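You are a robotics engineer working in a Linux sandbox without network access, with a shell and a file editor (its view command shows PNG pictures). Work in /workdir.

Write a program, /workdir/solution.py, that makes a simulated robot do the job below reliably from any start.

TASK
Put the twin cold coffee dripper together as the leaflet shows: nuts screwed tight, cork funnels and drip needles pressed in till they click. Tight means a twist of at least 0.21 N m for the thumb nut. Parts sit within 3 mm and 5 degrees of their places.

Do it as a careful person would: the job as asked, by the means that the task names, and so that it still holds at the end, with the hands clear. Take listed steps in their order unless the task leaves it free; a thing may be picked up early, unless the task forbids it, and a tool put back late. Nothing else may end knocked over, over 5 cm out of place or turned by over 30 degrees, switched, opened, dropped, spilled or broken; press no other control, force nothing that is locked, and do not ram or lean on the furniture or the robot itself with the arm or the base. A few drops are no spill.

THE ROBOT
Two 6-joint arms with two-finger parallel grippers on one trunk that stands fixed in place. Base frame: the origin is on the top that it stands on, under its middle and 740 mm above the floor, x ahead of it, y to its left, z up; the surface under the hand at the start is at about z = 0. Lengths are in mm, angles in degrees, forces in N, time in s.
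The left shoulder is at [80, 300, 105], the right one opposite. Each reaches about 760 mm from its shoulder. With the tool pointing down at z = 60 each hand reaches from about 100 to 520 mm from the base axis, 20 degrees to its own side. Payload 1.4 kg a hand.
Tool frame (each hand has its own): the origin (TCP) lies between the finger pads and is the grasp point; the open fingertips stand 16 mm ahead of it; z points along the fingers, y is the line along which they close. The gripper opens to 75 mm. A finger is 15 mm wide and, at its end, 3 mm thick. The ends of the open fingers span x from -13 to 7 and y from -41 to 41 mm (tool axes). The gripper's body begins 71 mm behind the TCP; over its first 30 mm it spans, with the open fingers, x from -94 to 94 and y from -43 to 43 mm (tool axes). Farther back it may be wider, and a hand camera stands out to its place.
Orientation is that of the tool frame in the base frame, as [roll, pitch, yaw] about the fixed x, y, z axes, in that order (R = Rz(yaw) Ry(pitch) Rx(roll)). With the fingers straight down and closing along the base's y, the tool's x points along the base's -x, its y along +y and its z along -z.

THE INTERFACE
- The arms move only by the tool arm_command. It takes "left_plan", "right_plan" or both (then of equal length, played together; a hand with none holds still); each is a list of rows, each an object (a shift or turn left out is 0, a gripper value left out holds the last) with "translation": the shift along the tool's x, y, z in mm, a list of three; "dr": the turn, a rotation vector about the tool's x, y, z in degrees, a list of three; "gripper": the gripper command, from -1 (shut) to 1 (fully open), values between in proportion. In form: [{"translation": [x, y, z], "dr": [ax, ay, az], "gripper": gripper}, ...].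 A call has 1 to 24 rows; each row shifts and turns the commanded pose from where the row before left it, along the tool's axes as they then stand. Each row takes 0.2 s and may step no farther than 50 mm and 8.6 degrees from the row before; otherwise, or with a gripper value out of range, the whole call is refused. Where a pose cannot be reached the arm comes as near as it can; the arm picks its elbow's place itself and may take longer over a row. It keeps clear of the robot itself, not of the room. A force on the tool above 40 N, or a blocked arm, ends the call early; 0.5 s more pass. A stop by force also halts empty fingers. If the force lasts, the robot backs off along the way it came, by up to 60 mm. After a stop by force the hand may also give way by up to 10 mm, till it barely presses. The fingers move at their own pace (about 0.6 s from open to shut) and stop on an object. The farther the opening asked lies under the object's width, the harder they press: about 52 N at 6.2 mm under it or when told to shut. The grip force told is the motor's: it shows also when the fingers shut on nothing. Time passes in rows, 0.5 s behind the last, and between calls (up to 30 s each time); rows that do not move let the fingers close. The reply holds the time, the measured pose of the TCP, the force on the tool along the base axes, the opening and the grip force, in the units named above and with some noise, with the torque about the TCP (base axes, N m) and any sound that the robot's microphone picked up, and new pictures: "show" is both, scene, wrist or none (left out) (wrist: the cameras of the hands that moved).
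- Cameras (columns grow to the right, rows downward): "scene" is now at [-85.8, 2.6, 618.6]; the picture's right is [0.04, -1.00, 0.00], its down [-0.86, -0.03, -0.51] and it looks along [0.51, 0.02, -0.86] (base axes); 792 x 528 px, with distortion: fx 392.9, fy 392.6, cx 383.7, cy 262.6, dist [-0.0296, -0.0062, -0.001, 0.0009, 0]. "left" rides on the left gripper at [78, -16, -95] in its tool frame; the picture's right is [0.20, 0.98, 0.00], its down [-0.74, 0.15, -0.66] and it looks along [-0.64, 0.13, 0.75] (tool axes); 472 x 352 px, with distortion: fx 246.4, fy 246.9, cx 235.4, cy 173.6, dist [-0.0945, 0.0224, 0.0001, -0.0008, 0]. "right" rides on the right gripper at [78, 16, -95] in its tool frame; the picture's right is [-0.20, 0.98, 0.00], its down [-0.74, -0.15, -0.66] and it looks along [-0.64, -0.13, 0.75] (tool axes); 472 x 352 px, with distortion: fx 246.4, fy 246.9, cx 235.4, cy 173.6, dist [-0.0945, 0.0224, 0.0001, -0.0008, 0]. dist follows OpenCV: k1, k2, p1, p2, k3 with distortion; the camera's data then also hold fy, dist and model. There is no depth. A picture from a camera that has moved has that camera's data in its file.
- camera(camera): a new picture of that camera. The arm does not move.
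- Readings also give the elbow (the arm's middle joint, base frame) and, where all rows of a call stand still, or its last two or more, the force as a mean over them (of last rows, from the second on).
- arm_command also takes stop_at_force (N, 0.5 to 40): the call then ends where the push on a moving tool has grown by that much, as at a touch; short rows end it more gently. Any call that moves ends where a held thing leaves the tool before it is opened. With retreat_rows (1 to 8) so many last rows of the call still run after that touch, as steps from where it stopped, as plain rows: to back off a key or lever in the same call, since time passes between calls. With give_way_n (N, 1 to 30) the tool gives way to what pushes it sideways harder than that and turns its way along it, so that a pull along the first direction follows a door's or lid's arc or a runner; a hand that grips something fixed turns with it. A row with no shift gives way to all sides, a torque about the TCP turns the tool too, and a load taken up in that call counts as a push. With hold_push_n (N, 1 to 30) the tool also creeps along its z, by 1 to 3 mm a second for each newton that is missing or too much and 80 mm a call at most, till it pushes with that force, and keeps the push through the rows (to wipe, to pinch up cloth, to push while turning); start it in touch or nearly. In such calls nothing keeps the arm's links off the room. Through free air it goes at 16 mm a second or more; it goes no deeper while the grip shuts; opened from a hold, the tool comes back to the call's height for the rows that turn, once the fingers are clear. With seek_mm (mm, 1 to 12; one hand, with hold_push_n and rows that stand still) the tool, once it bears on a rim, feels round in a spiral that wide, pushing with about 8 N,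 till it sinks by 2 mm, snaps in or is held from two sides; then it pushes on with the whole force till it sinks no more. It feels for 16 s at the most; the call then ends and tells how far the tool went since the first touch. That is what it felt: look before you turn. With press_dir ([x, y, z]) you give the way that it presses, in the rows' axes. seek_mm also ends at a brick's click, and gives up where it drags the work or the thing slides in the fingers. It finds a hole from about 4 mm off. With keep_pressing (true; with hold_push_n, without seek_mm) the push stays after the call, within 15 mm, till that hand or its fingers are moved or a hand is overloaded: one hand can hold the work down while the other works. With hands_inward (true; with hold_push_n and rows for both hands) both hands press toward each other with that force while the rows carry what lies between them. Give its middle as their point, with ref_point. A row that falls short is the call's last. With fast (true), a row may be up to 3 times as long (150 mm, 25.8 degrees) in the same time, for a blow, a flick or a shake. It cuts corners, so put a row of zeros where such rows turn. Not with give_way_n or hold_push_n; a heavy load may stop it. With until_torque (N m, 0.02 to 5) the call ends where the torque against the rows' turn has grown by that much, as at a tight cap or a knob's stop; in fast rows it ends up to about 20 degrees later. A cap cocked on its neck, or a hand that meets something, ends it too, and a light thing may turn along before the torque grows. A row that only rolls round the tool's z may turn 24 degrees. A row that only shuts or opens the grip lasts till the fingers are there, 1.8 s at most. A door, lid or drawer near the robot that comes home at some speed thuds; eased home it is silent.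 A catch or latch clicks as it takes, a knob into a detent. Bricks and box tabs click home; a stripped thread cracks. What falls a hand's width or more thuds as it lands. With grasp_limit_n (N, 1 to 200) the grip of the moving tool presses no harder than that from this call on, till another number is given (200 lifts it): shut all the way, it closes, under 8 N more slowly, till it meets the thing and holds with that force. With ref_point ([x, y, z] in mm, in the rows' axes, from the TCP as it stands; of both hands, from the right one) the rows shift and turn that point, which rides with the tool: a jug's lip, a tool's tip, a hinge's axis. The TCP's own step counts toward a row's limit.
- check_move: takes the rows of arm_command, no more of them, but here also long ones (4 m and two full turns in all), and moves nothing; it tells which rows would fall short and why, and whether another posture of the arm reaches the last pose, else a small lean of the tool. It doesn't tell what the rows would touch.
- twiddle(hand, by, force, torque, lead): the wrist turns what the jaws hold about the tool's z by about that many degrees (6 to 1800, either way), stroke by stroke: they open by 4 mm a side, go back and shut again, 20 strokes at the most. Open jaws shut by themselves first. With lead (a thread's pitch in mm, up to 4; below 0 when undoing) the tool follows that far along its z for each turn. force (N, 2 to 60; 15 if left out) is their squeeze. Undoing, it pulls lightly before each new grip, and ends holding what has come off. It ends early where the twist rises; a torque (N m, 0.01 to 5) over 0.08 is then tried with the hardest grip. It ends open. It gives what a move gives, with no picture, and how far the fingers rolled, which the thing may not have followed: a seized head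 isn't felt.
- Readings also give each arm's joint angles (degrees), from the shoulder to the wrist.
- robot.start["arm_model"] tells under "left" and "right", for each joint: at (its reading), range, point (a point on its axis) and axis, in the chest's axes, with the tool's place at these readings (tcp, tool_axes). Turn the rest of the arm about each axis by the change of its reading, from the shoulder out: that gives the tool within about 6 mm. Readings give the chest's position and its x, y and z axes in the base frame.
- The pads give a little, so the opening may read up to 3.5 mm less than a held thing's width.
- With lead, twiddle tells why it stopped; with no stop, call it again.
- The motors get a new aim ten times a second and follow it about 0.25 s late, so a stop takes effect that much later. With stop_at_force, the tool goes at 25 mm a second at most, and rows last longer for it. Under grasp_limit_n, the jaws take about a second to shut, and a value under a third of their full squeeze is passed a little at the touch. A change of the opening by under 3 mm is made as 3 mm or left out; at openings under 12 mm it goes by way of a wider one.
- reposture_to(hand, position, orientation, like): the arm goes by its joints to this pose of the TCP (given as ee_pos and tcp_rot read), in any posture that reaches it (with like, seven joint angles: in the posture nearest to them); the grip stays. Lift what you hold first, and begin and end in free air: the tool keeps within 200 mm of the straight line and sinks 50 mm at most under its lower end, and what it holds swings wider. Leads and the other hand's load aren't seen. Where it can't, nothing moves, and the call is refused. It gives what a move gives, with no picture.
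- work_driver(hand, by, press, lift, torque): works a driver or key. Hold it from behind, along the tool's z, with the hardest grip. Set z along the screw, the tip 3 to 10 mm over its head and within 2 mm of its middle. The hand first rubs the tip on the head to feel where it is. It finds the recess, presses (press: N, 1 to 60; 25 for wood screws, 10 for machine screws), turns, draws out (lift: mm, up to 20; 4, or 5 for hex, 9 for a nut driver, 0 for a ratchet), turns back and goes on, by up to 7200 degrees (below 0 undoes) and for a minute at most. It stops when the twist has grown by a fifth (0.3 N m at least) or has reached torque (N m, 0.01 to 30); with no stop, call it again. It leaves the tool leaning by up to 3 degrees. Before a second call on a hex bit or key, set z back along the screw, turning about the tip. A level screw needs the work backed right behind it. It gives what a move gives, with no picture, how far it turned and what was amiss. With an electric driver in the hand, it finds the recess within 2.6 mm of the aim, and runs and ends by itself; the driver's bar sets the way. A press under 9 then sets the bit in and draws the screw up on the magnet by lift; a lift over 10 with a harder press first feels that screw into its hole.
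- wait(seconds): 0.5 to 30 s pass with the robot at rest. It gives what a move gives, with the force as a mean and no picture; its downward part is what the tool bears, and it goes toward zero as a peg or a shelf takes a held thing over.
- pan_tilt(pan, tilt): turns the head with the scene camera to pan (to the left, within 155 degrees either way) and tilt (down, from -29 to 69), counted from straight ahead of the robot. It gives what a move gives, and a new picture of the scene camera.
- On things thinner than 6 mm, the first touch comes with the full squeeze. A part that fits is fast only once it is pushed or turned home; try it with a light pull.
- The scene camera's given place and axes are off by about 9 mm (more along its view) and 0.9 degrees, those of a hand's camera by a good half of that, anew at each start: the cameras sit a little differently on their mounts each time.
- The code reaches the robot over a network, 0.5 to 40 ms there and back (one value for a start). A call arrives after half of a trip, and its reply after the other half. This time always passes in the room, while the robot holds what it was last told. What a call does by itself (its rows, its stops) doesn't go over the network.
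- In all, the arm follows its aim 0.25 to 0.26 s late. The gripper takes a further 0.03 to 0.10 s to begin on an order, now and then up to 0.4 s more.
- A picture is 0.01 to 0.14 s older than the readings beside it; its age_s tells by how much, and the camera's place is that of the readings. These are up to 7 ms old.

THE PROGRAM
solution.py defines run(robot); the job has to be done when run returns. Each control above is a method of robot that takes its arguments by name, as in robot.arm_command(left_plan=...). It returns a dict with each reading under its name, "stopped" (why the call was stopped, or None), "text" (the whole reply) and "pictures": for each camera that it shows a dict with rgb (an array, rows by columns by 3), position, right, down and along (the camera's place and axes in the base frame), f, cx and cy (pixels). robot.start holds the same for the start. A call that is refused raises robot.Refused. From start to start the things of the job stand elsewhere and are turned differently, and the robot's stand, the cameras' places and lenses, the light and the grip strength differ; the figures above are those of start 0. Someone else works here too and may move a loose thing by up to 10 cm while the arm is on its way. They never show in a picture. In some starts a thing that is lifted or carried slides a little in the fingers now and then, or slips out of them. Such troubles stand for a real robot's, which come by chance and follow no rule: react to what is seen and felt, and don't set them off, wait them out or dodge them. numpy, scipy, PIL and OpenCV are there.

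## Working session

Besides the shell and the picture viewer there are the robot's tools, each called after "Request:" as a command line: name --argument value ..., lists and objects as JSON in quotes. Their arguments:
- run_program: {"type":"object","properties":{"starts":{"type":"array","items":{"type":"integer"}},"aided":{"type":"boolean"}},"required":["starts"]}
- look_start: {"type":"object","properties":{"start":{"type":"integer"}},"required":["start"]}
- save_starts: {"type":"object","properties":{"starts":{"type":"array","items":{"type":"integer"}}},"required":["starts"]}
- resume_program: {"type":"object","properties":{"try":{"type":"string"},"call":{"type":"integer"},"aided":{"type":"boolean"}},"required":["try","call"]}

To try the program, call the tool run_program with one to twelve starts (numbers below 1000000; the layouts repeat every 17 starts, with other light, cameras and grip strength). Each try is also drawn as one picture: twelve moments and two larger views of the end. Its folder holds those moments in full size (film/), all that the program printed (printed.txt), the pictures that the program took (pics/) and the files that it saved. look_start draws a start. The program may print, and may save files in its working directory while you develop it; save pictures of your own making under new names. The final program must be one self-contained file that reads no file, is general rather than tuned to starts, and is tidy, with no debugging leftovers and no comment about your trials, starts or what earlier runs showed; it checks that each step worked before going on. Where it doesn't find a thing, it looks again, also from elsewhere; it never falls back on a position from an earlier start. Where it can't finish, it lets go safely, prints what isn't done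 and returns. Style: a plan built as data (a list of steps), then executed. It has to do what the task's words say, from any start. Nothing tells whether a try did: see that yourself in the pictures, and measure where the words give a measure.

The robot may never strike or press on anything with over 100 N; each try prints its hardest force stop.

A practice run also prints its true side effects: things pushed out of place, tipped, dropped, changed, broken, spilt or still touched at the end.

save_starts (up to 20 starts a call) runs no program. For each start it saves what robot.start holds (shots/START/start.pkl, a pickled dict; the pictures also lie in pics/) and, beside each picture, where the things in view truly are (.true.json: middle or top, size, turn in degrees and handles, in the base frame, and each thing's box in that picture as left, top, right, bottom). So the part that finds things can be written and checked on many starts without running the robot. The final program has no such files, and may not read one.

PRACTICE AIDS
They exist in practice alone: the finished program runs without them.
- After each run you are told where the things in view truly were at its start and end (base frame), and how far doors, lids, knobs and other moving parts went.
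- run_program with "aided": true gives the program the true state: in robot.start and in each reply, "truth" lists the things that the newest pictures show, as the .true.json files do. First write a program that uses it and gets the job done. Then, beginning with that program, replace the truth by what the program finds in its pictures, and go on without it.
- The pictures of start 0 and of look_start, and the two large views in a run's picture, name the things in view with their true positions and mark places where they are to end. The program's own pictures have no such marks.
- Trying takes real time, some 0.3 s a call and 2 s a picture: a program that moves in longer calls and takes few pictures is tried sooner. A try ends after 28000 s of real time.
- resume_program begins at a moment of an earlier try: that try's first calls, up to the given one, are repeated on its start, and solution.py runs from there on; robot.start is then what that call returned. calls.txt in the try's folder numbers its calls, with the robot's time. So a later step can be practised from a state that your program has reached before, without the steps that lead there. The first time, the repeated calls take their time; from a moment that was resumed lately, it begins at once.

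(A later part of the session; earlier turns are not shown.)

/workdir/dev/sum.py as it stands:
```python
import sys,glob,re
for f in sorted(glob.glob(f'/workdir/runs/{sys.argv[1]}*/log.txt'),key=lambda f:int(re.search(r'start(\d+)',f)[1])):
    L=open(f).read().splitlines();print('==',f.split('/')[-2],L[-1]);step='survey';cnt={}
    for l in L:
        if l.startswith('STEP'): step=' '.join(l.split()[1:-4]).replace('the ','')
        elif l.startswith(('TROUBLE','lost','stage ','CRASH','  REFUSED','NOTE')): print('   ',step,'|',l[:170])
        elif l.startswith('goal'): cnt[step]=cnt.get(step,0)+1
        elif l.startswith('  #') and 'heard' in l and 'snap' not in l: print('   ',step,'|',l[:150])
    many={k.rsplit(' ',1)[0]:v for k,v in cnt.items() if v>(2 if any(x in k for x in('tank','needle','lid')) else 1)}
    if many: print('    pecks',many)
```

```bash
cd /workdir; echo "{}" > dev/conf.txt; python3 dev/sum.py 039; python3 dev/rel.py 039; grep -h -A2 VERIFY runs/039_start{3,6,7}/log.txt | grep -v "pic\|^--" | cut -c1-200 | paste - - | sed 's/  */ /g' | cut -c1-260
```

```text
== 039_start0 END sim 316.6 real 543 cpu 26
    fit right cork state_71.pkl | TROUBLE fit the right cork the cork did not click
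    fit right cork state_97.pkl | TROUBLE fit the right cork the cork did not click
    fit right cork state_113.pkl | TROUBLE fit the right cork the cork did not click
    fit right cork state_132.pkl | TROUBLE fit the right cork the cork did not click
    fit right cork state_148.pkl | TROUBLE fit the right cork the cork did not click
== 039_start1 END sim 1238.8 real 2337 cpu 65
    fit right needle state_462.pkl | TROUBLE fit the right needle the left arm was stopped: stopped in row 3 (left hand): the arm was blocked; the commanded pose is now the measured one
    fit right needle state_483.pkl | TROUBLE fit the right needle the needle does not go in
    fit right needle state_529.pkl | TROUBLE fit the right needle the left arm was stopped: stopped in row 3 (left hand): the arm was blocked; the commanded pose is now the measured one
    fit right needle state_567.pkl | TROUBLE fit the right needle the left arm was stopped: stopped in row 3 (left hand): the arm was blocked; the commanded pose is now the measured one
    fit right needle state_587.pkl | TROUBLE fit the right needle the needle does not go in
    pecks {'fit right leg': 3, 'fit shelf': 2, 'fit right needle': 8}
== 039_start2 END sim 300.0 real 417 cpu 33
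    fit left cork state_77.pkl | TROUBLE fit the left cork the left arm was stopped: out of reach
    fit left cork state_87.pkl | TROUBLE fit the left cork the left arm was stopped: out of reach
    fit left cork state_93.pkl | TROUBLE fit the left cork the left arm was stopped: out of reach
    fit left cork state_99.pkl | TROUBLE fit the left cork the left arm was stopped: out of reach
    fit left cork state_106.pkl | TROUBLE fit the left cork the left arm was stopped: out of reach
== 039_start3 END sim 1013.1 real 1744 cpu 61
    fit left cork state_51.pkl | lost cork [193.25 479.42   0.  ]
    fit right nut state_210.pkl | TROUBLE fit the right nut the left arm was stopped: out of reach
    fit right cup state_296.pkl | lost cup [539.33 655.53   0.  ]
    pecks {'fit right lid': 5}
== 039_start4 END sim 895.7 real 978 cpu 108
    fit left flask state_21.pkl |   #33 arm_command left t=110.1 real=3.1 rows=12 F=[-0.4, 1.5, 0.0] w=0.0 {'stopped': 'stopped in row 4 (left hand): the held thing left the tool; the 
    fit left flask state_21.pkl | TROUBLE fit the left flask the left arm was stopped: stopped in row 4 (left hand): the held thing left the tool; the commanded pose is now the measured one
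    fit left flask state_21.pkl | lost flask [288.09 251.   132.47]
    fit right flask state_50.pkl | TROUBLE fit the right flask no flask is to be found
    fit right flask state_89.pkl | TROUBLE fit the right flask no flask is to be found
    fit right flask state_124.pkl | TROUBLE fit the right flask no flask is to be found
    fit right flask state_156.pkl | TROUBLE fit the right flask no flask is to be found
    fit right flask state_189.pkl | TROUBLE fit the right flask no flask is to be found
== 039_start5 END sim 198.7 real 288 cpu 24
    fit left flask state_21.pkl | lost flask [130.68 467.56   0.  ]
    fit left cork state_54.pkl | TROUBLE fit the left cork the left arm was stopped: out of reach
    fit left cork state_60.pkl | TROUBLE fit the left cork the left arm was stopped: out of reach
    fit left cork state_66.pkl | TROUBLE fit the left cork the left arm was stopped: out of reach
    fit left cork state_72.pkl | TROUBLE fit the left cork the left arm was stopped: out of reach
    fit left cork state_78.pkl | TROUBLE fit the left cork the left arm was stopped: out of reach
== 039_start6 END sim 1037.5 real 1866 cpu 57
    tighten left nut state_231.pkl | TROUBLE tighten the left nut the right arm was stopped: out of reach
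    pecks {'fit left leg': 7, 'fit right leg': 4}
== 039_start7 END sim 1264.7 real 2274 cpu 81
    fit left leg state_101.pkl | TROUBLE fit the left leg the leg does not go in
    fit right nut state_368.pkl | stage [ 340. -100.    0.] 36.25
    fit right lid state_640.pkl | stage [ 400. -100.    0.] 31.22
    pecks {'fit left leg': 4, 'fit right leg': 6, 'fit shelf': 7, 'fit right nut': 2}
kind start | load err (along,across,z) | locate | relative err | tilt pecks
flask  n=15 mean [ 0.9 -0.2 -0.5 -0.5  0.1 -0.9 -1.4  0.3 -0.4] sd [ 0.9  1.1  1.0  0.7  1.1  0.5  0.7  0.5  1.0]
cork   n= 5 mean [-0.1  0.8 -0.5 -0.4  1.1 -1.0 -0.3  0.4 -0.4] sd [ 0.3  0.3  0.4  0.6  0.8  0.1  0.5  0.7  0.3]
leg    n= 8 mean [ 1.4  1.1 -1.0 -1.3  0.8  0.1 -2.7 -0.3  1.0] sd [ 0.7  0.9  0.9  0.9  0.8  0.4  0.8  0.2  0.8]
shelf  n= 4 mean [-0.2 -0.2  0.5  1.8 -0.1 -1.8  2.0  0.1 -2.3] sd [ 1.7  0.6  0.4  1.2  2.1  0.9  2.7  1.5  1.1]
nut    n= 4 mean [-0.2 -0.4  0.0 -0.3 -0.1  0.2 -0.1  0.4  0.1] sd [ 1.3  0.7  1.3  0.5  0.4  1.0  1.7  0.8  0.7]
cup    n= 8 mean [-0.1  0.8  0.2 -0.6  0.6 -0.2 -0.5 -0.1 -0.3] sd [ 1.0  1.1  0.6  1.2  1.2  0.7  0.8  0.2  0.4]
filter n= 8 mean [ 0.8  0.5  0.1 -1.1  0.7 -0.5 -1.9  0.2 -0.6] sd [ 1.2  1.1  0.7  0.6  1.2  0.2  1.2  0.8  0.7]
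tank   n= 8 mean [-0.2  0.5  1.1 -0.6  0.9 -0.8 -0.4  0.4 -1.9] sd [ 1.1  1.7  0.7  1.2  1.8  0.7  0.6  0.4  0.6]
needle n= 4 mean [ 0.2  1.4 -0.4 -0.9  1.5 -0.7 -1.1  0.1 -0.2] sd [ 1.5  1.8  0.7  1.5  2.1  0.7  0.7  0.5  0.5]
lid    n= 6 mean [ 0.9  0.1  0.0  1.0  0.5 -0.3  0.1  0.4 -0.3] sd [ 1.6  1.4  0.6  1.1  1.8  0.3  2.0  0.6  0.6]
VERIFY fit the left flask [-0.04 -1.04 -0.78 0.59 2.66 0. ] [0.93 0.39 0.72 0.41 0.51 0. ] 0.54	 truth flask [370.0, 319.0, 55.0] [19.0, 91.0] tilt 0 yaw -139.0 | believed-true [1.98 3.61] 0.0 tilt 0.0
VERIFY fit the right flask [ 0.06 -0.29 -0.36 0.89 1.91 0. ] [1.01 0.35 0.63 0.39 0.48 0. ] 0.39	 truth flask [370.0, 220.0, 55.0] [19.0, 91.0] tilt 0 yaw 63.0 | believed-true [1.93 2.61] -0.0 tilt 0.0
VERIFY fit the left cork [-0.26 -0.39 0.98 0.18 0.4 -0. ] [0.44 0.17 0.46 0.56 0.49 0. ] 0.89	 truth cork [370.0, 319.0, 92.0] [84.0, 100.0] tilt 0 yaw 71.0 | believed-true [1.98 3.61] -0.5 tilt 0.0
VERIFY fit the right cork [-0.16 -0.01 0.49 0.24 0.1 -0. ] [0.49 0.17 0.45 0.51 0.44 0. ] 0.77	 truth cork [370.0, 319.0, 92.0] [84.0, 100.0] tilt 0 yaw 71.0 | believed-true [ 1.93 -96.39] -0.5 tilt 0.0
VERIFY fit the left leg [ 0.67 -0.07 -1.13 -0.02 -0.17 0. ] [1.26 0.43 0.88 0.23 0.6 0. ] 0.65	 truth leg [370.0, 385.0, 80.0] [8.0, 152.0] tilt 0 yaw -90.0 | believed-true [2.01 2.61] 0.0 tilt 0.0
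VERIFY fit the right leg [ 0.96 -0.02 -1.92 0.27 0.61 0. ] [1.31 0.34 1.11 0.21 0.76 0. ] 0.7	 truth leg [370.0, 155.0, 80.0] [8.0, 152.0] tilt 0 yaw -90.0 | believed-true [1.9 2.61] -0.0 tilt 0.0
VERIFY fit the shelf [-0.63 1.65 2.11 -0.16 0.1 0. ] [0.07 0.21 0.21 0.12 0.41 0. ] 0.79	 truth shelf [370.0, 269.0, 131.0] [126.0, 136.0] tilt 0 yaw -90.0 | believed-true [1.96 3.61] -0.0 tilt 0.0
VERIFY fit the left nut [ 0.28 0.35 0.11 -0.31 0.25 -0. ] [1.03 0.5 0.83 1.01 0.97 0. ] 0.54	 truth nut [123.0, 422.0, 8.0] [0.0, 16.0] tilt 0 yaw -67.0 | believed-true [249.01 -34.39] 136.0 tilt 0.0
VERIFY tighten the left nut [ 0.31 -0.62 0.12 0.2 0.6 0. ] [0.94 0.29 0.74 1.02 0.99 0. ] 0.54	 truth nut [123.0, 422.0, 8.0] [0.0, 16.0] tilt 0 yaw -67.0 | believed-true [249.01 -34.39] 136.0 tilt 0.0
VERIFY fit the right nut [-0.47 -0.83 -0.33 0.54 -0.25 0. ] [0.91 0.31 0.85 1.1 1.12 0. ] 0.61	 truth nut [370.0, 156.0, 150.0] [142.0, 158.0] tilt 0 yaw 164.0 | believed-true [1.9 1.61] -6.0 tilt 0.0
VERIFY tighten the right nut [-0.5 -0.52 -0.74 0.18 -1.12 -0. ] [0.95 0.83 0.85 1.18 1.13 0. ] 0.53	 truth nut [370.0, 155.0, 144.0] [136.0, 152.0] tilt 0 yaw 141.0 | believed-true [1.9 2.61] -0.0 tilt 0.0
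VERIFY fit the left cup [ 0.88 -0.12 -1.02 0.03 0.58 -0. ] [0.68 0.29 0.25 0.28 0.31 0. ] 0.66	 truth cup [370.0, 320.0, 152.0] [118.0, 186.0] tilt 0 yaw 64.0 | believed-true [1.98 2.61] 0.0 tilt 0.0
VERIFY fit the right cup [ 1.15 1.03 1.34 0.18 -1.39 -0. ] [0.48 0.27 0.29 0.27 0.3 0. ] 0.58	 truth cup [371.0, 220.0, 152.0] [118.0, 186.0] tilt 0 yaw -60.0 | believed-true [0.93 2.61] -0.0 tilt 0.0
VERIFY fit the left filter [ 0.13 -0.12 -0.4 0.42 -0.12 0. ] [1.41 1.07 1.27 1.11 1.5 0. ] 0.69	 truth filter [370.0, 320.0, 170.0] [140.0, 200.0] tilt 0 yaw 159.0 | believed-true [1.98 2.61] 0.0 tilt 0.0
VERIFY fit the right filter [ 0.54 0.09 0.12 -0.34 0.02 0. ] [1.38 1.05 1.29 1.12 1.49 0. ] 0.61	 truth filter [372.0, 221.0, 170.0] [140.0, 200.0] tilt 0 yaw 41.0 | believed-true [-0.07 1.61] -0.0 tilt 0.0
VERIFY fit the left tank [ 0.78 -0.65 0.37 -0.26 -0.03 0. ] [0.32 0.16 0.17 0.14 0.19 0. ] 0.74	 truth tank [370.0, 320.0, 226.0] [179.0, 274.0] tilt 0 yaw -163.0 | believed-true [1.98 2.61] 0.0 tilt 0.0
VERIFY fit the right tank [ 0.63 -0.65 0.36 0.12 -0.06 0. ] [0.5 0.2 0.2 0.16 0.22 0. ] 0.67	 truth tank [371.0, 220.0, 226.0] [179.0, 274.0] tilt 0 yaw 98.0 | believed-true [0.93 2.61] -0.0 tilt 0.0
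VERIFY fit the left needle [ 0.22 -0.12 -0.75 -0.24 0.58 0. ] [1.46 1.25 0.99 0.89 1.52 0. ] 0.6	 truth needle [230.0, 83.0, 52.0] [8.0, 96.0] tilt 0 yaw 90.0 | believed-true [141.98 239.61] 204.0 tilt 0.0
VERIFY fit the right needle [ 0.47 -0.14 -1.09 -0.39 1.32 0. ] [1.44 1.17 0.96 0.88 1.49 0. ] 0.54	 truth needle [372.0, 220.0, 256.0] [212.0, 300.0] tilt 0 yaw 141.0 | believed-true [-0.07 2.61] -0.0 tilt 0.0
VERIFY fit the left lid [-0.33 -0.25 -0.35 -0.34 -0.42 -0. ] [0.66 0.16 0.32 0.37 0.33 0. ] 0.81	 truth lid [371.0, 320.0, 275.0] [267.0, 283.0] tilt 0 yaw -174.0 | believed-true [0.98 2.61] 0.0 tilt 0.0
VERIFY fit the right lid [-1.24 0.08 0.04 0.19 -0.36 -0. ] [0.76 0.17 0.32 0.36 0.35 0. ] 0.77	 truth lid [371.0, 220.0, 275.0] [267.0, 283.0] tilt 0 yaw -114.0 | believed-true [0.93 2.61] -0.0 tilt 0.0
VERIFY fit the left flask [-0.55 0.16 -1.95 -0.15 3.1 0. ] [0.96 0.42 0.81 0.44 0.56 0. ] 0.48	 truth flask [369.0, -179.0, 55.0] [19.0, 91.0] tilt 0 yaw 121.0 | believed-true [13.14 -2.76] 0.0 tilt 0.0
VERIFY fit the right flask [ 0.07 0.89 -0.71 0.87 2.08 0. ] [0.96 0.34 0.62 0.39 0.49 0. ] 0.35	 truth flask [369.0, -280.0, 55.0] [19.0, 91.0] tilt 0 yaw -110.0 | believed-true [13.09 -1.76] -0.0 tilt 0.0
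VERIFY fit the left cork [-0.14 -0.35 1.15 -0.23 0.37 0. ] [0.42 0.2 0.49 0.63 0.5 0. ] 0.86	 truth cork [369.0, -179.0, 92.0] [84.0, 100.0] tilt 0 yaw 173.0 | believed-true [13.14 -2.76] -0.5 tilt 0.0
VERIFY fit the right cork [-0.13 0.26 0.88 0.01 0.32 -0. ] [0.41 0.18 0.47 0.6 0.5 0. ] 0.82	 truth cork [369.0, -179.0, 92.0] [84.0, 100.0] tilt 0 yaw 173.0 | believed-true [ 13.09 -102.76] -0.5 tilt 0.0
VERIFY fit the left leg [ 1.09 0.26 -1.6 -0.05 0.6 -0. ] [1.27 0.35 0.92 0.2 0.62 0. ] 0.8	 truth leg [370.0, -115.0, 80.0] [8.0, 152.0] tilt 0 yaw -90.0 | believed-true [12.17 -1.76] 0.0 tilt 0.0
VERIFY fit the right leg [ 1.04 -0.04 -1.01 0.04 0.18 -0. ] [1.27 0.41 0.98 0.22 0.67 0. ] 0.66	 truth leg [370.0, -345.0, 80.0] [8.0, 152.0] tilt 0 yaw -90.0 | believed-true [12.06 -1.76] -0.0 tilt 0.0
VERIFY fit the shelf [ 0.23 -2.46 3.4 -0.41 -0.53 0. ] [0.08 0.31 0.24 0.11 0.42 0. ] 0.79	 truth shelf [369.0, -231.0, 131.0] [126.0, 136.0] tilt 0 yaw -90.0 | believed-true [13.12 -0.76] -0.0 tilt 0.0
VERIFY fit the left nut [-0.58 -0.72 0.9 -0.32 0.28 -0. ] [0.96 0.45 0.81 1.1 1.02 0. ] 0.45	 truth nut [370.0, -115.0, 150.0] [142.0, 158.0] tilt 0 yaw 138.0 | believed-true [12.17 -1.76] -6.0 tilt 0.0
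VERIFY tighten the left nut [-0.26 -0.33 0.64 -0.44 -0.44 -0. ] [0.71 0.72 0.79 0.94 0.95 0. ] 0.54	 truth nut [369.0, -115.0, 144.0] [136.0, 152.0] tilt 0 yaw 80.0 | believed-true [13.17 -1.76] 0.0 tilt 0.0
VERIFY fit the right nut [-0.26 -0.67 -1.06 0.85 0.06 0. ] [0.88 0.38 0.75 1.01 0.97 0. ] 0.54	 truth nut [369.0, -115.0, 144.0] [136.0, 152.0] tilt 0 yaw 80.0 | believed-true [ 13.06 -231.76] -0.0 tilt 0.0
VERIFY tighten the right nut [-0.4 0.08 0.53 -0.54 -1.62 0. ] [0.75 0.64 0.79 1.18 0.98 0. ] 0.52	 truth nut [370.0, -115.0, 144.0] [136.0, 152.0] tilt 0 yaw 80.0 | believed-true [ 12.06 -231.76] -0.0 tilt 0.0
VERIFY fit the left cup [ 0.23 0.81 -1.62 0.16 0.09 0. ] [0.72 0.4 0.34 0.33 0.35 0. ] 0.59	 truth cup [369.0, -180.0, 152.0] [118.0, 186.0] tilt 0 yaw 87.0 | believed-true [13.14 -1.76] 0.0 tilt 0.0
VERIFY fit the right cup [-0.48 -0.24 -0.6 0.46 0.28 0. ] [0.69 0.29 0.33 0.29 0.34 0. ] 0.63	 truth cup [370.0, -281.0, 152.0] [118.0, 186.0] tilt 0 yaw -67.0 | believed-true [12.09 -0.76] -0.0 tilt 0.0
VERIFY fit the left filter [ 0.3 0.24 0.07 -0.6 -0.54 0. ] [1.36 1.03 1.47 1.13 1.56 0. ] 0.75	 truth filter [368.0, -179.0, 170.0] [140.0, 200.0] tilt 0 yaw 112.0 | believed-true [14.14 -2.76] 0.0 tilt 0.0
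VERIFY fit the right filter [ 0.37 -0.54 0.45 0.36 -0.53 0. ] [1.32 1.03 1.62 1.1 1.53 0. ] 0.8	 truth filter [370.0, -282.0, 170.0] [140.0, 200.0] tilt 0 yaw -81.0 | believed-true [12.09 0.24] -0.0 tilt 0.0
VERIFY fit the left tank [1.53 0.22 1.47 0.33 0.34 0. ] [0.55 0.2 0.21 0.16 0.25 0. ] 0.65	 truth tank [369.0, -181.0, 226.0] [179.0, 274.0] tilt 0 yaw -15.0 | believed-true [13.14 -0.76] 0.0 tilt 0.0
VERIFY fit the right tank [ 1.75 -0.79 0.86 0.18 0.64 -0. ] [0.63 0.26 0.13 0.19 0.23 0. ] 0.73	 truth tank [372.0, -281.0, 226.0] [179.0, 274.0] tilt 0 yaw -131.0 | believed-true [10.09 -0.76] -0.0 tilt 0.0
VERIFY fit the left needle [ 0.18 0.23 -1.14 0.1 0.46 -0. ] [1.42 1.24 1.35 0.93 1.64 0. ] 0.6	 truth needle [230.0, -417.0, 52.0] [8.0, 96.0] tilt 0 yaw 90.0 | believed-true [152.14 235.24] 204.0 tilt 0.0
VERIFY fit the right needle [ 0.28 0.17 -1.16 0.34 0.97 -0. ] [1.45 1.23 1.09 0.9 1.53 0. ] 0.54	 truth needle [372.0, -281.0, 256.0] [212.0, 300.0] tilt 0 yaw 149.0 | believed-true [10.09 -0.76] -0.0 tilt 0.0
VERIFY fit the left lid [ 0.88 -0.2 -0.36 -0.17 -0.15 0. ] [0.7 0.23 0.32 0.37 0.36 0. ] 0.79	 truth lid [371.0, -180.0, 275.0] [267.0, 283.0] tilt 0 yaw 80.0 | believed-true [11.14 -1.76] 0.0 tilt 0.0
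VERIFY fit the right lid [ 1.07 -0.05 -0.35 0.03 0.3 -0. ] [0.66 0.16 0.33 0.38 0.37 0. ] 0.73	 truth lid [372.0, -280.0, 275.0] [267.0, 283.0] tilt 0 yaw 48.0 | believed-true [10.09 -1.76] -0.0 tilt 0.0
VERIFY fit the left flask [ 0.05 0.74 -1.53 0.12 2.61 0. ] [0.92 0.39 0.75 0.42 0.56 0. ] 0.5	 truth flask [370.0, 221.0, 55.0] [19.0, 91.0] tilt 0 yaw 38.0 | believed-true [-10.83 2.98] 0.0 tilt 0.0
VERIFY fit the right flask [-0.5 -0.31 -1.54 1.26 2.13 0. ] [0.86 0.43 0.63 0.4 0.47 0. ] 0.54	 truth flask [369.0, 120.0, 55.0] [19.0, 91.0] tilt 0 yaw -159.0 | believed-true [-10.1 3.98] -0.0 tilt 0.0
VERIFY fit the left cork [-0.33 -0.07 0.76 -0.24 0.08 -0. ] [0.4 0.16 0.45 0.59 0.49 0. ] 0.88	 truth cork [363.0, 374.0, 8.0] [0.0, 16.0] tilt 0 yaw 101.0 | believed-true [ -3.83 -150.02] 83.5 tilt 0.0
VERIFY fit the right cork [-1.02 0.13 1.6 -0.16 0.36 -0. ] [0.39 0.19 0.45 0.56 0.52 0. ] 0.93	 truth cork [369.0, 120.0, 92.0] [84.0, 100.0] tilt 0 yaw 71.0 | believed-true [-10.1 3.98] -0.5 tilt 0.0
VERIFY fit the left leg [ 0.97 0.54 -0.6 0.45 -0.1 0. ] [1.28 0.42 0.85 0.23 0.59 0. ] 0.76	 truth leg [370.0, 285.0, 80.0] [8.0, 152.0] tilt 0 yaw -90.0 | believed-true [-10.66 3.98] 0.0 tilt 0.0
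VERIFY fit the right leg [ 0.85 -0.2 -2.76 0.06 0.88 0. ] [1.28 0.38 0.98 0.22 0.63 0. ] 0.68	 truth leg [370.0, 55.0, 80.0] [8.0, 152.0] tilt 0 yaw -90.0 | believed-true [-11.27 3.98] -0.0 tilt 0.0
VERIFY fit the shelf [-0.61 2.3 1.49 -0.31 -0.69 0. ] [0.09 0.33 0.27 0.11 0.52 0. ] 0.75	 truth shelf [370.0, 169.0, 131.0] [126.0, 136.0] tilt 0 yaw -90.0 | believed-true [-10.97 4.98] -0.0 tilt 0.0
VERIFY fit the left nut [-0.09 0.66 0.18 -0.51 0.25 -0. ] [0.98 0.28 0.79 0.99 0.98 0. ] 0.51	 truth nut [157.0, 307.0, 8.0] [0.0, 16.0] tilt 0 yaw 148.0 | believed-true [202.34 -18.02] 136.0 tilt 0.0
VERIFY tighten the left nut [-0.11 -0.78 1.1 0.56 -0.21 0. ] [0.85 0.49 0.9 1.19 1.12 0. ] 0.54	 truth nut [157.0, 307.0, 8.0] [0.0, 16.0] tilt 0 yaw 148.0 | believed-true [202.34 -18.02] 136.0 tilt 0.0
VERIFY fit the right nut [-0.27 -0.89 -1.4 0.96 0.71 0. ] [0.82 0.57 0.77 1.05 1.09 0. ] 0.54	 truth nut [371.0, 55.0, 150.0] [142.0, 158.0] tilt 0 yaw -51.0 | believed-true [-12.27 3.98] -6.0 tilt 0.0
VERIFY tighten the right nut [-0.48 -0.51 -0.15 0.25 -0.83 0. ] [0.41 0.88 0.61 0.91 0.99 0. ] 0.52	 truth nut [370.0, 55.0, 144.0] [136.0, 152.0] tilt 0 yaw -84.0 | believed-true [-11.27 3.98] -0.0 tilt 0.0
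VERIFY fit the left cup [ 0.67 0.66 -0.46 0.39 0.09 -0. ] [0.52 0.3 0.28 0.28 0.29 0. ] 0.68	 truth cup [370.0, 220.0, 152.0] [118.0, 186.0] tilt 0 yaw -123.0 | believed-true [-10.83 3.98] 0.0 tilt 0.0
VERIFY fit the right cup [-0.69 0.78 0.62 0.01 -0.03 -0. ] [0.34 0.23 0.26 0.22 0.25 0. ] 0.69	 truth cup [370.0, 120.0, 152.0] [118.0, 186.0] tilt 0 yaw 169.0 | believed-true [-11.1 3.98] -0.0 tilt 0.0
VERIFY fit the left filter [ 0.1 0.47 -0.62 -0.64 0.04 -0. ] [1.4 1.08 1.47 1.11 1.49 0. ] 0.74	 truth filter [369.0, 222.0, 170.0] [140.0, 200.0] tilt 0 yaw 116.0 | believed-true [-9.83 1.98] 0.0 tilt 0.0
VERIFY fit the right filter [ 0.2 0.21 -0.87 -0.33 -0.04 0. ] [1.37 1.11 1.3 1.18 1.44 0. ] 0.63	 truth filter [370.0, 121.0, 170.0] [140.0, 200.0] tilt 0 yaw -26.0 | believed-true [-11.1 2.98] -0.0 tilt 0.0
VERIFY fit the left tank [-1.8 -0.9 -1.81 -0.02 0.91 0. ] [0.45 0.14 0.13 0.14 0.24 0. ] 0.73	 truth tank [369.0, 221.0, 226.0] [179.0, 274.0] tilt 0 yaw 65.0 | believed-true [-9.83 2.98] 0.0 tilt 0.0
VERIFY fit the right tank [ 1.86 -4.28 0.37 0.54 0.78 0. ] [0.58 0.21 0.17 0.18 0.25 0. ] 0.68	 truth tank [370.0, 120.0, 226.0] [179.0, 274.0] tilt 0 yaw 108.0 | believed-true [-11.1 3.98] -0.0 tilt 0.0
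VERIFY fit the left needle [-0.14 0.35 -1.9 -1.04 -0.56 0. ] [1.46 1.33 1.25 0.92 1.72 0. ] 0.49	 truth needle [371.0, 221.0, 256.0] [212.0, 300.0] tilt 0 yaw 149.0 | believed-true [-11.83 2.98] 0.0 tilt 0.0
VERIFY fit the right needle [ 0.2 0.34 -1.56 -0.7 0.58 -0. ] [1.4 1.39 1.09 1.16 1.25 0. ] 0.55	 truth needle [371.0, 221.0, 256.0] [212.0, 300.0] tilt 0 yaw 149.0 | believed-true [-12.1 -97.02] -0.0 tilt 0.0
VERIFY fit the left lid [-0.62 -0.45 -0.19 -0.29 -0.31 -0. ] [0.64 0.15 0.32 0.37 0.33 0. ] 0.82	 truth lid [370.0, 220.0, 275.0] [267.0, 283.0] tilt 0 yaw -130.0 | believed-true [-10.83 3.98] 0.0 tilt 0.0
VERIFY fit the right lid [-0.7 0.26 -0.09 -0.6 0.19 -0. ] [0.57 0.48 0.33 0.38 0.36 0. ] 0.71	 truth lid [371.0, 120.0, 275.0] [267.0, 283.0] tilt 0 yaw 89.0 | believed-true [-12.1 3.98] -0.0 tilt 0.0
```

```bash
cd /workdir; ls runs/039_start3 | grep -v "^v\|state" ; grep -n "out of reach" runs/039_start{2,3,5,6}/log.txt | cut -c1-520 | awk 'NR%2==1' | head -20; cat runs/039_start4/printed.txt | head -20
```

```text
calls.txt
film
film.png
log.txt
pics
printed.txt
solution.py
runs/039_start2/log.txt:263:  #84 arm_command left t=244.0 real=1.3 rows=1 F=[0.0, 0.0, 1.7] w=75.0 {'left hand out of reach, approached as far as the arm can': "row 1 (row 1: the arm would meet the robot's body; short by 7.0 mm and 1.0 degrees)"}
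runs/039_start2/log.txt:280:  #90 arm_command left t=255.9 real=1.3 rows=3 F=[-0.9, -1.7, 2.3] w=75.0 {'left hand out of reach, approached as far as the arm can': "row 2 (row 2: the arm would meet the robot's body; short by 7.0 mm and 0.0 degrees)"}
runs/039_start2/log.txt:297:  #96 arm_command left t=264.4 real=1.1 rows=3 F=[-0.8, -1.1, 3.6] w=75.0 {'left hand out of reach, approached as far as the arm can': "row 2 (row 2: the arm would meet the robot's body; short by 8.0 mm and 0.0 degrees)"}
runs/039_start2/log.txt:314:  #103 arm_command left t=275.3 real=1.1 rows=1 F=[0.5, 0.4, 1.8] w=75.0 {'left hand out of reach, approached as far as the arm can': "row 1 (row 1: the arm would meet the robot's body; short by 6.0 mm and 1.0 degrees)"}
runs/039_start2/log.txt:331:  #109 arm_command left t=287.1 real=1.6 rows=3 F=[-1.3, 7.2, 1.4] w=75.0 {'left hand out of reach, approached as far as the arm can': "row 2 (row 2: the arm would meet the robot's body; short by 8.0 mm and 0.0 degrees)"}
runs/039_start3/log.txt:619:  #214 arm_command left t=463.0 real=0.7 rows=1 F=[-0.1, 0.7, 2.0] w=46.0 {'left hand out of reach, approached as far as the arm can': "row 1 (row 1: the arm would meet the robot's body; short by 5.0 mm and 0.0 degrees)"}
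runs/039_start5/log.txt:208:  #57 arm_command left t=153.5 real=0.8 rows=3 F=[0.0, 0.0, 0.1] w=75.0 {'left hand out of reach, approached as far as the arm can': "row 1 (row 1: the arm would meet the robot's body; short by 5.0 mm and 0.0 degrees)"}
runs/039_start5/log.txt:224:  #63 arm_command left t=161.9 real=0.8 rows=3 F=[-1.0, 0.6, 1.7] w=75.0 {'left hand out of reach, approached as far as the arm can': "row 1 (row 1: the arm would meet the robot's body; short by 6.0 mm and 0.0 degrees)"}
runs/039_start5/log.txt:240:  #69 arm_command left t=170.2 real=1.2 rows=3 F=[0.0, 0.3, 0.9] w=75.0 {'left hand out of reach, approached as far as the arm can': "row 1 (row 1: the arm would meet the robot's body; short by 7.0 mm and 0.0 degrees)"}
runs/039_start5/log.txt:256:  #75 arm_command left t=178.4 real=0.9 rows=3 F=[-1.2, -1.2, 1.8] w=75.0 {'left hand out of reach, approached as far as the arm can': "row 1 (row 1: the arm would meet the robot's body; short by 6.0 mm and 0.0 degrees)"}
runs/039_start5/log.txt:272:  #81 arm_command left t=186.7 real=0.6 rows=3 F=[-0.1, 0.1, 0.2] w=75.0 {'left hand out of reach, approached as far as the arm can': "row 1 (row 1: the arm would meet the robot's body; short by 5.0 mm and 0.0 degrees)"}
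runs/039_start6/log.txt:776:  #274 arm_command right t=517.0 real=2.8 rows=4 F=[-0.6, 0.0, 0.2] w=46.2 {'right hand out of reach, approached as far as the arm can': "row 1 (row 1: the arm can't take that pose from this posture; short by 0.0 mm and 3.0 degrees)"}
Stopped, because no flask is to be found. Not done: fit the right flask, fit the left cork, fit the right cork, fit the left leg, fit the right leg, fit the shelf, fit the left nut, tighten the left nut, fit the right nut, tighten the right nut, fit the left cup, fit the right cup, fit the left filter, fit the right filter, fit the left tank, fit the right tank, fit the left needle, fit the right needle, fit the left lid, fit the right lid.
```

```bash
cd /workdir; awk '/^STEP fit the left leg/,/^STEP fit the right leg/' runs/039_start6/log.txt | grep -v "pic v" | cut -c1-200 | sed 's/  */ /g' | head -120
```

```text
STEP fit the left leg state_88.pkl sim 203.0 real 293
take leg [ 502.34 -281.73 4. ] right 56.78 30.0 -0.57
route 1 [ 3.77 6.41 79.32 61.6 1.81 1.44]
 #89 arm_command right t=204.8 real=2.5 rows=5 F=[-2.6, -0.3, -2.8] w=39.7 
review leg [ 502.34 -281.73 4. ] [-1.79 -0.63 0. ] 0.65
review filter [ 498.43 -450.89 -0. ] [-1.39 1.92 0. ] 0.8
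review lid [ 495.83 -375.07 0. ] [-0.46 2.36 0. ] 0.8
 #90 arm_command right t=207.2 real=3.1 rows=8 F=[-0.1, 1.0, 0.6] w=39.7 
review leg [ 500.55 -282.36 4. ] [ 0.23 -0.51 0. ] 0.67
pinpoint [ 1.56 -0.12 -1.52 -0.26]
 truth leg [490.0, -280.0, 76.0] [4.0, 148.0] tilt 0 yaw -90.0 | believed-true [12.34 -3. ] -1.5 tilt 0.0
 #91 arm_command right t=208.5 real=1.4 rows=3 F=[2.7, 1.1, 1.8] w=39.7 
 #92 arm_command right t=209.2 real=1.9 rows=1 F=[0.0, -0.6, 1.5] w=39.7 
 #93 arm_command right t=211.1 real=2.7 rows=5 F=[0.9, -0.4, 2.7] w=15.2 
gripped 15.2 [-0.21 -0.45 0.45 0.06 0.19 -0.14]
 #94 arm_command right t=213.7 real=4.8 rows=10 F=[-0.1, -0.3, -2.0] w=15.2 
inhand [-0.51 -0.3 0.01 0.07 0.08 -0.33] 0.81 [-0.82 -0.36 0.25 0.04 0.11 -0.38] 0.82
 truth leg [441.0, -282.0, 166.0] [93.0, 239.0] tilt 2 yaw -90.0 | believed-true [13.13 -0.64] 0.6 tilt 1.9
bring 27.38 -0.03
route 4 [41.43 -1.98 87.34 68.58 19.09 35.09]
 #95 arm_command right t=219.1 real=8.3 rows=23 F=[0.3, -0.7, -2.6] w=15.2 
inhand [-0.49 -0.42 -0.04 0.08 0.09 -0.19] 0.84 [-0.91 -0.48 0.33 0.06 0.07 -0.32] 0.84
 truth leg [320.0, -119.0, 174.0] [101.0, 247.0] tilt 2 yaw -89.0 | believed-true [13.48 -1.18] 1.6 tilt 1.3
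 #96 arm_command right t=221.3 real=4.1 rows=8 F=[-0.7, 0.5, -0.1] w=15.2 
inhand [-0.49 -0.38 0.01 0.07 0.2 -0.24] 0.85 [-0.78 -0.43 0.25 0.05 0.2 -0.34] 0.86
 truth leg [366.0, -114.0, 108.0] [36.0, 180.0] tilt 1 yaw -90.0 | believed-true [13.58 -2.03] 0.4 tilt 0.1
locate [-1.36 -0.6 -0.11 0.21 -0.11 -0.03] 0.9 {('flask', 50.0): array([0.72, 0.42])}
goal [0. 0. 0.] [-1.36 -0.6 -0.12 0.21 -0.11 -0.03]
 #97 arm_command right t=223.0 real=2.7 rows=4 F=[1.4, 1.8, 0.5] w=15.2 
poise [-2.76 -1.4 -3.35]
 #98 arm_command right t=224.4 real=2.0 rows=4 F=[0.3, 0.8, -0.4] w=15.2 
poise [-0.54 -0.32 -0.65]
 #99 arm_command right t=225.5 real=2.1 rows=3 F=[0.4, 3.4, 6.6] w=15.2 
shove 5 16.02
 #100 arm_command right t=226.3 real=1.7 rows=1 F=[-1.8, -1.8, 4.0] w=15.2 
shove 9 15.11
 #101 arm_command right t=227.1 real=1.6 rows=1 F=[-1.6, -1.3, 8.9] w=15.2 
shove 13 14.24
 #102 arm_command right t=227.8 real=1.6 rows=1 F=[-0.8, -0.3, 14.9] w=15.2 
lower [-4.36 0.19 13.51 0.32 0.59 0.69] 10 12.5
 #103 arm_command right t=229.3 real=3.6 rows=5 F=[-1.9, -1.5, -1.3] w=15.2 
inhand [-0.37 -0.48 0.01 -0.03 0.34 -0.06] 0.86 [-0.69 -0.52 0.31 -0.04 0.47 -0.16] 0.86
 truth leg [367.0, -116.0, 106.0] [34.0, 178.0] tilt 0 yaw -89.0 | believed-true [13.22 -0.88] 0.0 tilt 0.4
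locate [-1.73 1.12 -0.01 0.22 0.01 -0.08] 0.94 {('flask', 50.0): array([0.64, 0.32])}
goal [-0.81 0.74 0. ] [-2.54 1.87 0. 0.22 0.01 -0.08]
 #104 arm_command right t=231.0 real=2.5 rows=4 F=[1.5, -0.1, 1.2] w=15.2 
poise [0.72 1.02 4.6 ]
 #105 arm_command right t=232.4 real=2.1 rows=4 F=[0.8, 0.1, 0.4] w=15.2 
poise [ 0.36 0.67 -0.48]
 #106 arm_command right t=233.5 real=2.2 rows=3 F=[1.9, 1.6, 5.3] w=15.2 
shove 5 16.02
 #107 arm_command right t=234.2 real=2.2 rows=1 F=[2.4, 0.6, 9.7] w=15.2 
shove 9 14.93
 #108 arm_command right t=235.0 real=1.7 rows=1 F=[1.0, -0.1, 11.5] w=15.2 
shove 13 14.26
 #109 arm_command right t=235.7 real=1.8 rows=1 F=[0.5, 0.3, 15.4] w=15.2 
lower [-3.66 0.24 13.51 0.29 0.44 0.35] 10 12.5
 #110 arm_command right t=237.2 real=4.4 rows=5 F=[-2.0, -1.9, -2.8] w=15.2 
inhand [-0.41 -0.38 -0.02 0. 0.36 -0.24] 0.87 [-0.69 -0.46 0.28 -0.03 0.6 -0.23] 0.87
 truth leg [366.0, -114.0, 103.0] [30.0, 175.0] tilt 1 yaw -90.0 | believed-true [12.68 -1.41] 0.8 tilt 0.1
locate [-1.88 1.11 -0.14 0.17 0.03 -0.1 ] 0.85 {('flask', 50.0): array([0.67, 0.13])}
goal [ 0.14 -1.55 0. ] [-1.74 -0.43 -0.14 0.17 0.03 -0.1 ]
 #111 arm_command right t=239.0 real=2.8 rows=4 F=[-0.3, 1.4, 0.3] w=15.2 
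poise [-0.36 0.95 1. ]
 #112 arm_command right t=240.3 real=2.2 rows=4 F=[-0.1, 1.3, 0.6] w=15.2 
poise [0.42 0.62 0.89]
 #113 arm_command right t=241.4 real=2.1 rows=3 F=[0.6, 2.2, 5.7] w=15.2 
shove 5 15.9
 #114 arm_command right t=242.2 real=1.8 rows=1 F=[-1.5, 0.0, 8.1] w=15.2 
shove 9 14.77
 #115 arm_command right t=242.9 real=1.7 rows=1 F=[-0.5, 0.2, 12.0] w=15.2 
shove 13 14.08
 #116 arm_command right t=243.8 real=2.1 rows=1 F=[1.3, -0.1, 15.9] w=15.2 
lower [-4.26 1.22 13.33 0.44 0.44 0.51] 10 12.5
 #117 arm_command right t=245.4 real=4.0 rows=5 F=[-2.9, -2.3, -3.0] w=15.2 
inhand [-0.4 -0.49 -0.17 -0.09 0.9 -0.1 ] 0.85 [-0.99 -0.57 0.3 -0.16 1.81 -0.14] 0.85
 truth leg [365.0, -117.0, 102.0] [30.0, 175.0] tilt 1 yaw -89.0 | believed-true [13.38 -1.28] 0.4 tilt 0.3
locate [-1.75 0.7 0.24 0.16 -0.02 -0.02] 0.92 {('flask', 50.0): array([0.61, 0.2 ])}
goal [1.16 1.51 0. ] [-0.59 2.21 0.25 0.16 -0.02 -0.02]
 #118 arm_command right t=247.0 real=2.6 rows=4 F=[0.9, 0.4, 0.8] w=15.2 
poise [-0.2 -0.24 0.96]
 #119 arm_command right t=248.2 real=2.5 rows=3 F=[2.2, 1.2, 6.1] w=15.2 
shove 5 14.77
 #120 arm_command right t=248.9 real=1.7 rows=1 F=[2.5, 1.3, 10.7] w=15.2 
shove 9 14.17
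 #121 arm_command right t=249.6 real=1.7 rows=1 F=[1.7, 0.4, 12.6] w=15.2 
shove 13 13.18
 #122 arm_command right t=250.3 real=2.0 rows=1 F=[1.3, 0.2, 15.3] w=15.2 
lower [-3.79 -0.12 12.62 0.44 0.49 0.44] 10 12.5
 #123 arm_command right t=251.9 real=4.0 rows=5 F=[-1.9, -1.7, -1.6] w=15.2 
inhand [-0.4 -0.5 -0.21 -0.09 1.18 -0.07] 0.85 [-0.94 -0.54 0.23 -0.15 1.99 -0.17] 0.84
 truth leg [365.0, -117.0, 100.0] [27.0, 172.0] tilt 2 yaw -89.0 | believed-true [14.16 -1.38] 0.6 tilt 0.4
locate [-1.37 0.28 0.11 0.2 -0.12 -0.18] 0.86 {('flask', 50.0): array([0.67, 0.13])}
goal [-2.17 -0.38 0. ] [-3.53 -0.09 0.1 0.2 -0.12 -0.18]
 #124 arm_command right t=253.6 real=2.4 rows=4 F=[2.4, 1.5, 0.5] w=15.2 
poise [-0.98 -1.39 -4.41]
 #125 arm_command right t=255.0 real=2.2 rows=4 F=[1.2, 0.3, -0.2] w=15.2 
poise [-1.24 -0.84 -1.9 ]
 #126 arm_command right t=256.3 real=2.1 rows=4 F=[2.0, 1.2, 1.3] w=15.2 
poise [1.18 1.5 2.53]
 #127 arm_command right t=257.6 real=2.4 rows=4 F=[2.1, 1.4, 0.2] w=15.2 
poise [ 0.01 -0.22 -0.74]
 #128 arm_command right t=258.8 real=2.4 rows=3 F=[2.5, 1.0, 5.1] w=15.2 
shove 5 15.42
 #129 arm_command right t=259.5 real=1.3 rows=1 F=[1.5, 0.7, 7.4] w=15.2 
shove 9 14.62
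 #130 arm_command right t=260.2 real=1.3 rows=1 F=[0.4, -0.3, 10.0] w=15.2 
shove 13 13.63
 #131 arm_command right t=261.0 real=2.8 rows=1 F=[0.5, -1.0, 14.1] w=15.2 
lower [-3.7 0.98 12.71 0.31 0.35 0.25] 10 12.5
 #132 arm_command right t=262.5 real=3.3 rows=5 F=[-1.2, -1.5, -2.0] w=15.2 
inhand [-0.36 -0.51 -0.21 -0.12 1.04 -0.07] 0.85 [-0.74 -0.55 0.04 -0.16 1.58 -0.11] 0.84
 truth leg [362.0, -118.0, 101.0] [29.0, 174.0] tilt 1 yaw -90.0 | believed-true [14.18 -0.95] 0.5 tilt 0.1
locate [-1.57 0.67 0.22 0.16 -0.11 -0.06] 0.89 {('flask', 50.0): array([0.54, 0.12])}
goal [ 2.08 -1.32 0. ] [ 0.5 -0.65 0.22 0.16 -0.11 -0.06]
 #133 arm_command right t=264.2 real=2.6 rows=4 F=[-0.9, -0.6, -0.1] w=15.2 
poise [-0.73 0.84 2.99]
 #134 arm_command right t=265.5 real=1.7 rows=4 F=[0.4, 0.6, 0.5] w=15.2 
poise [0.54 0.74 1.87]
 #135 arm_command right t=266.9 real=1.7 rows=4 F=[-0.5, 0.2, 0.2] w=15.2 
```

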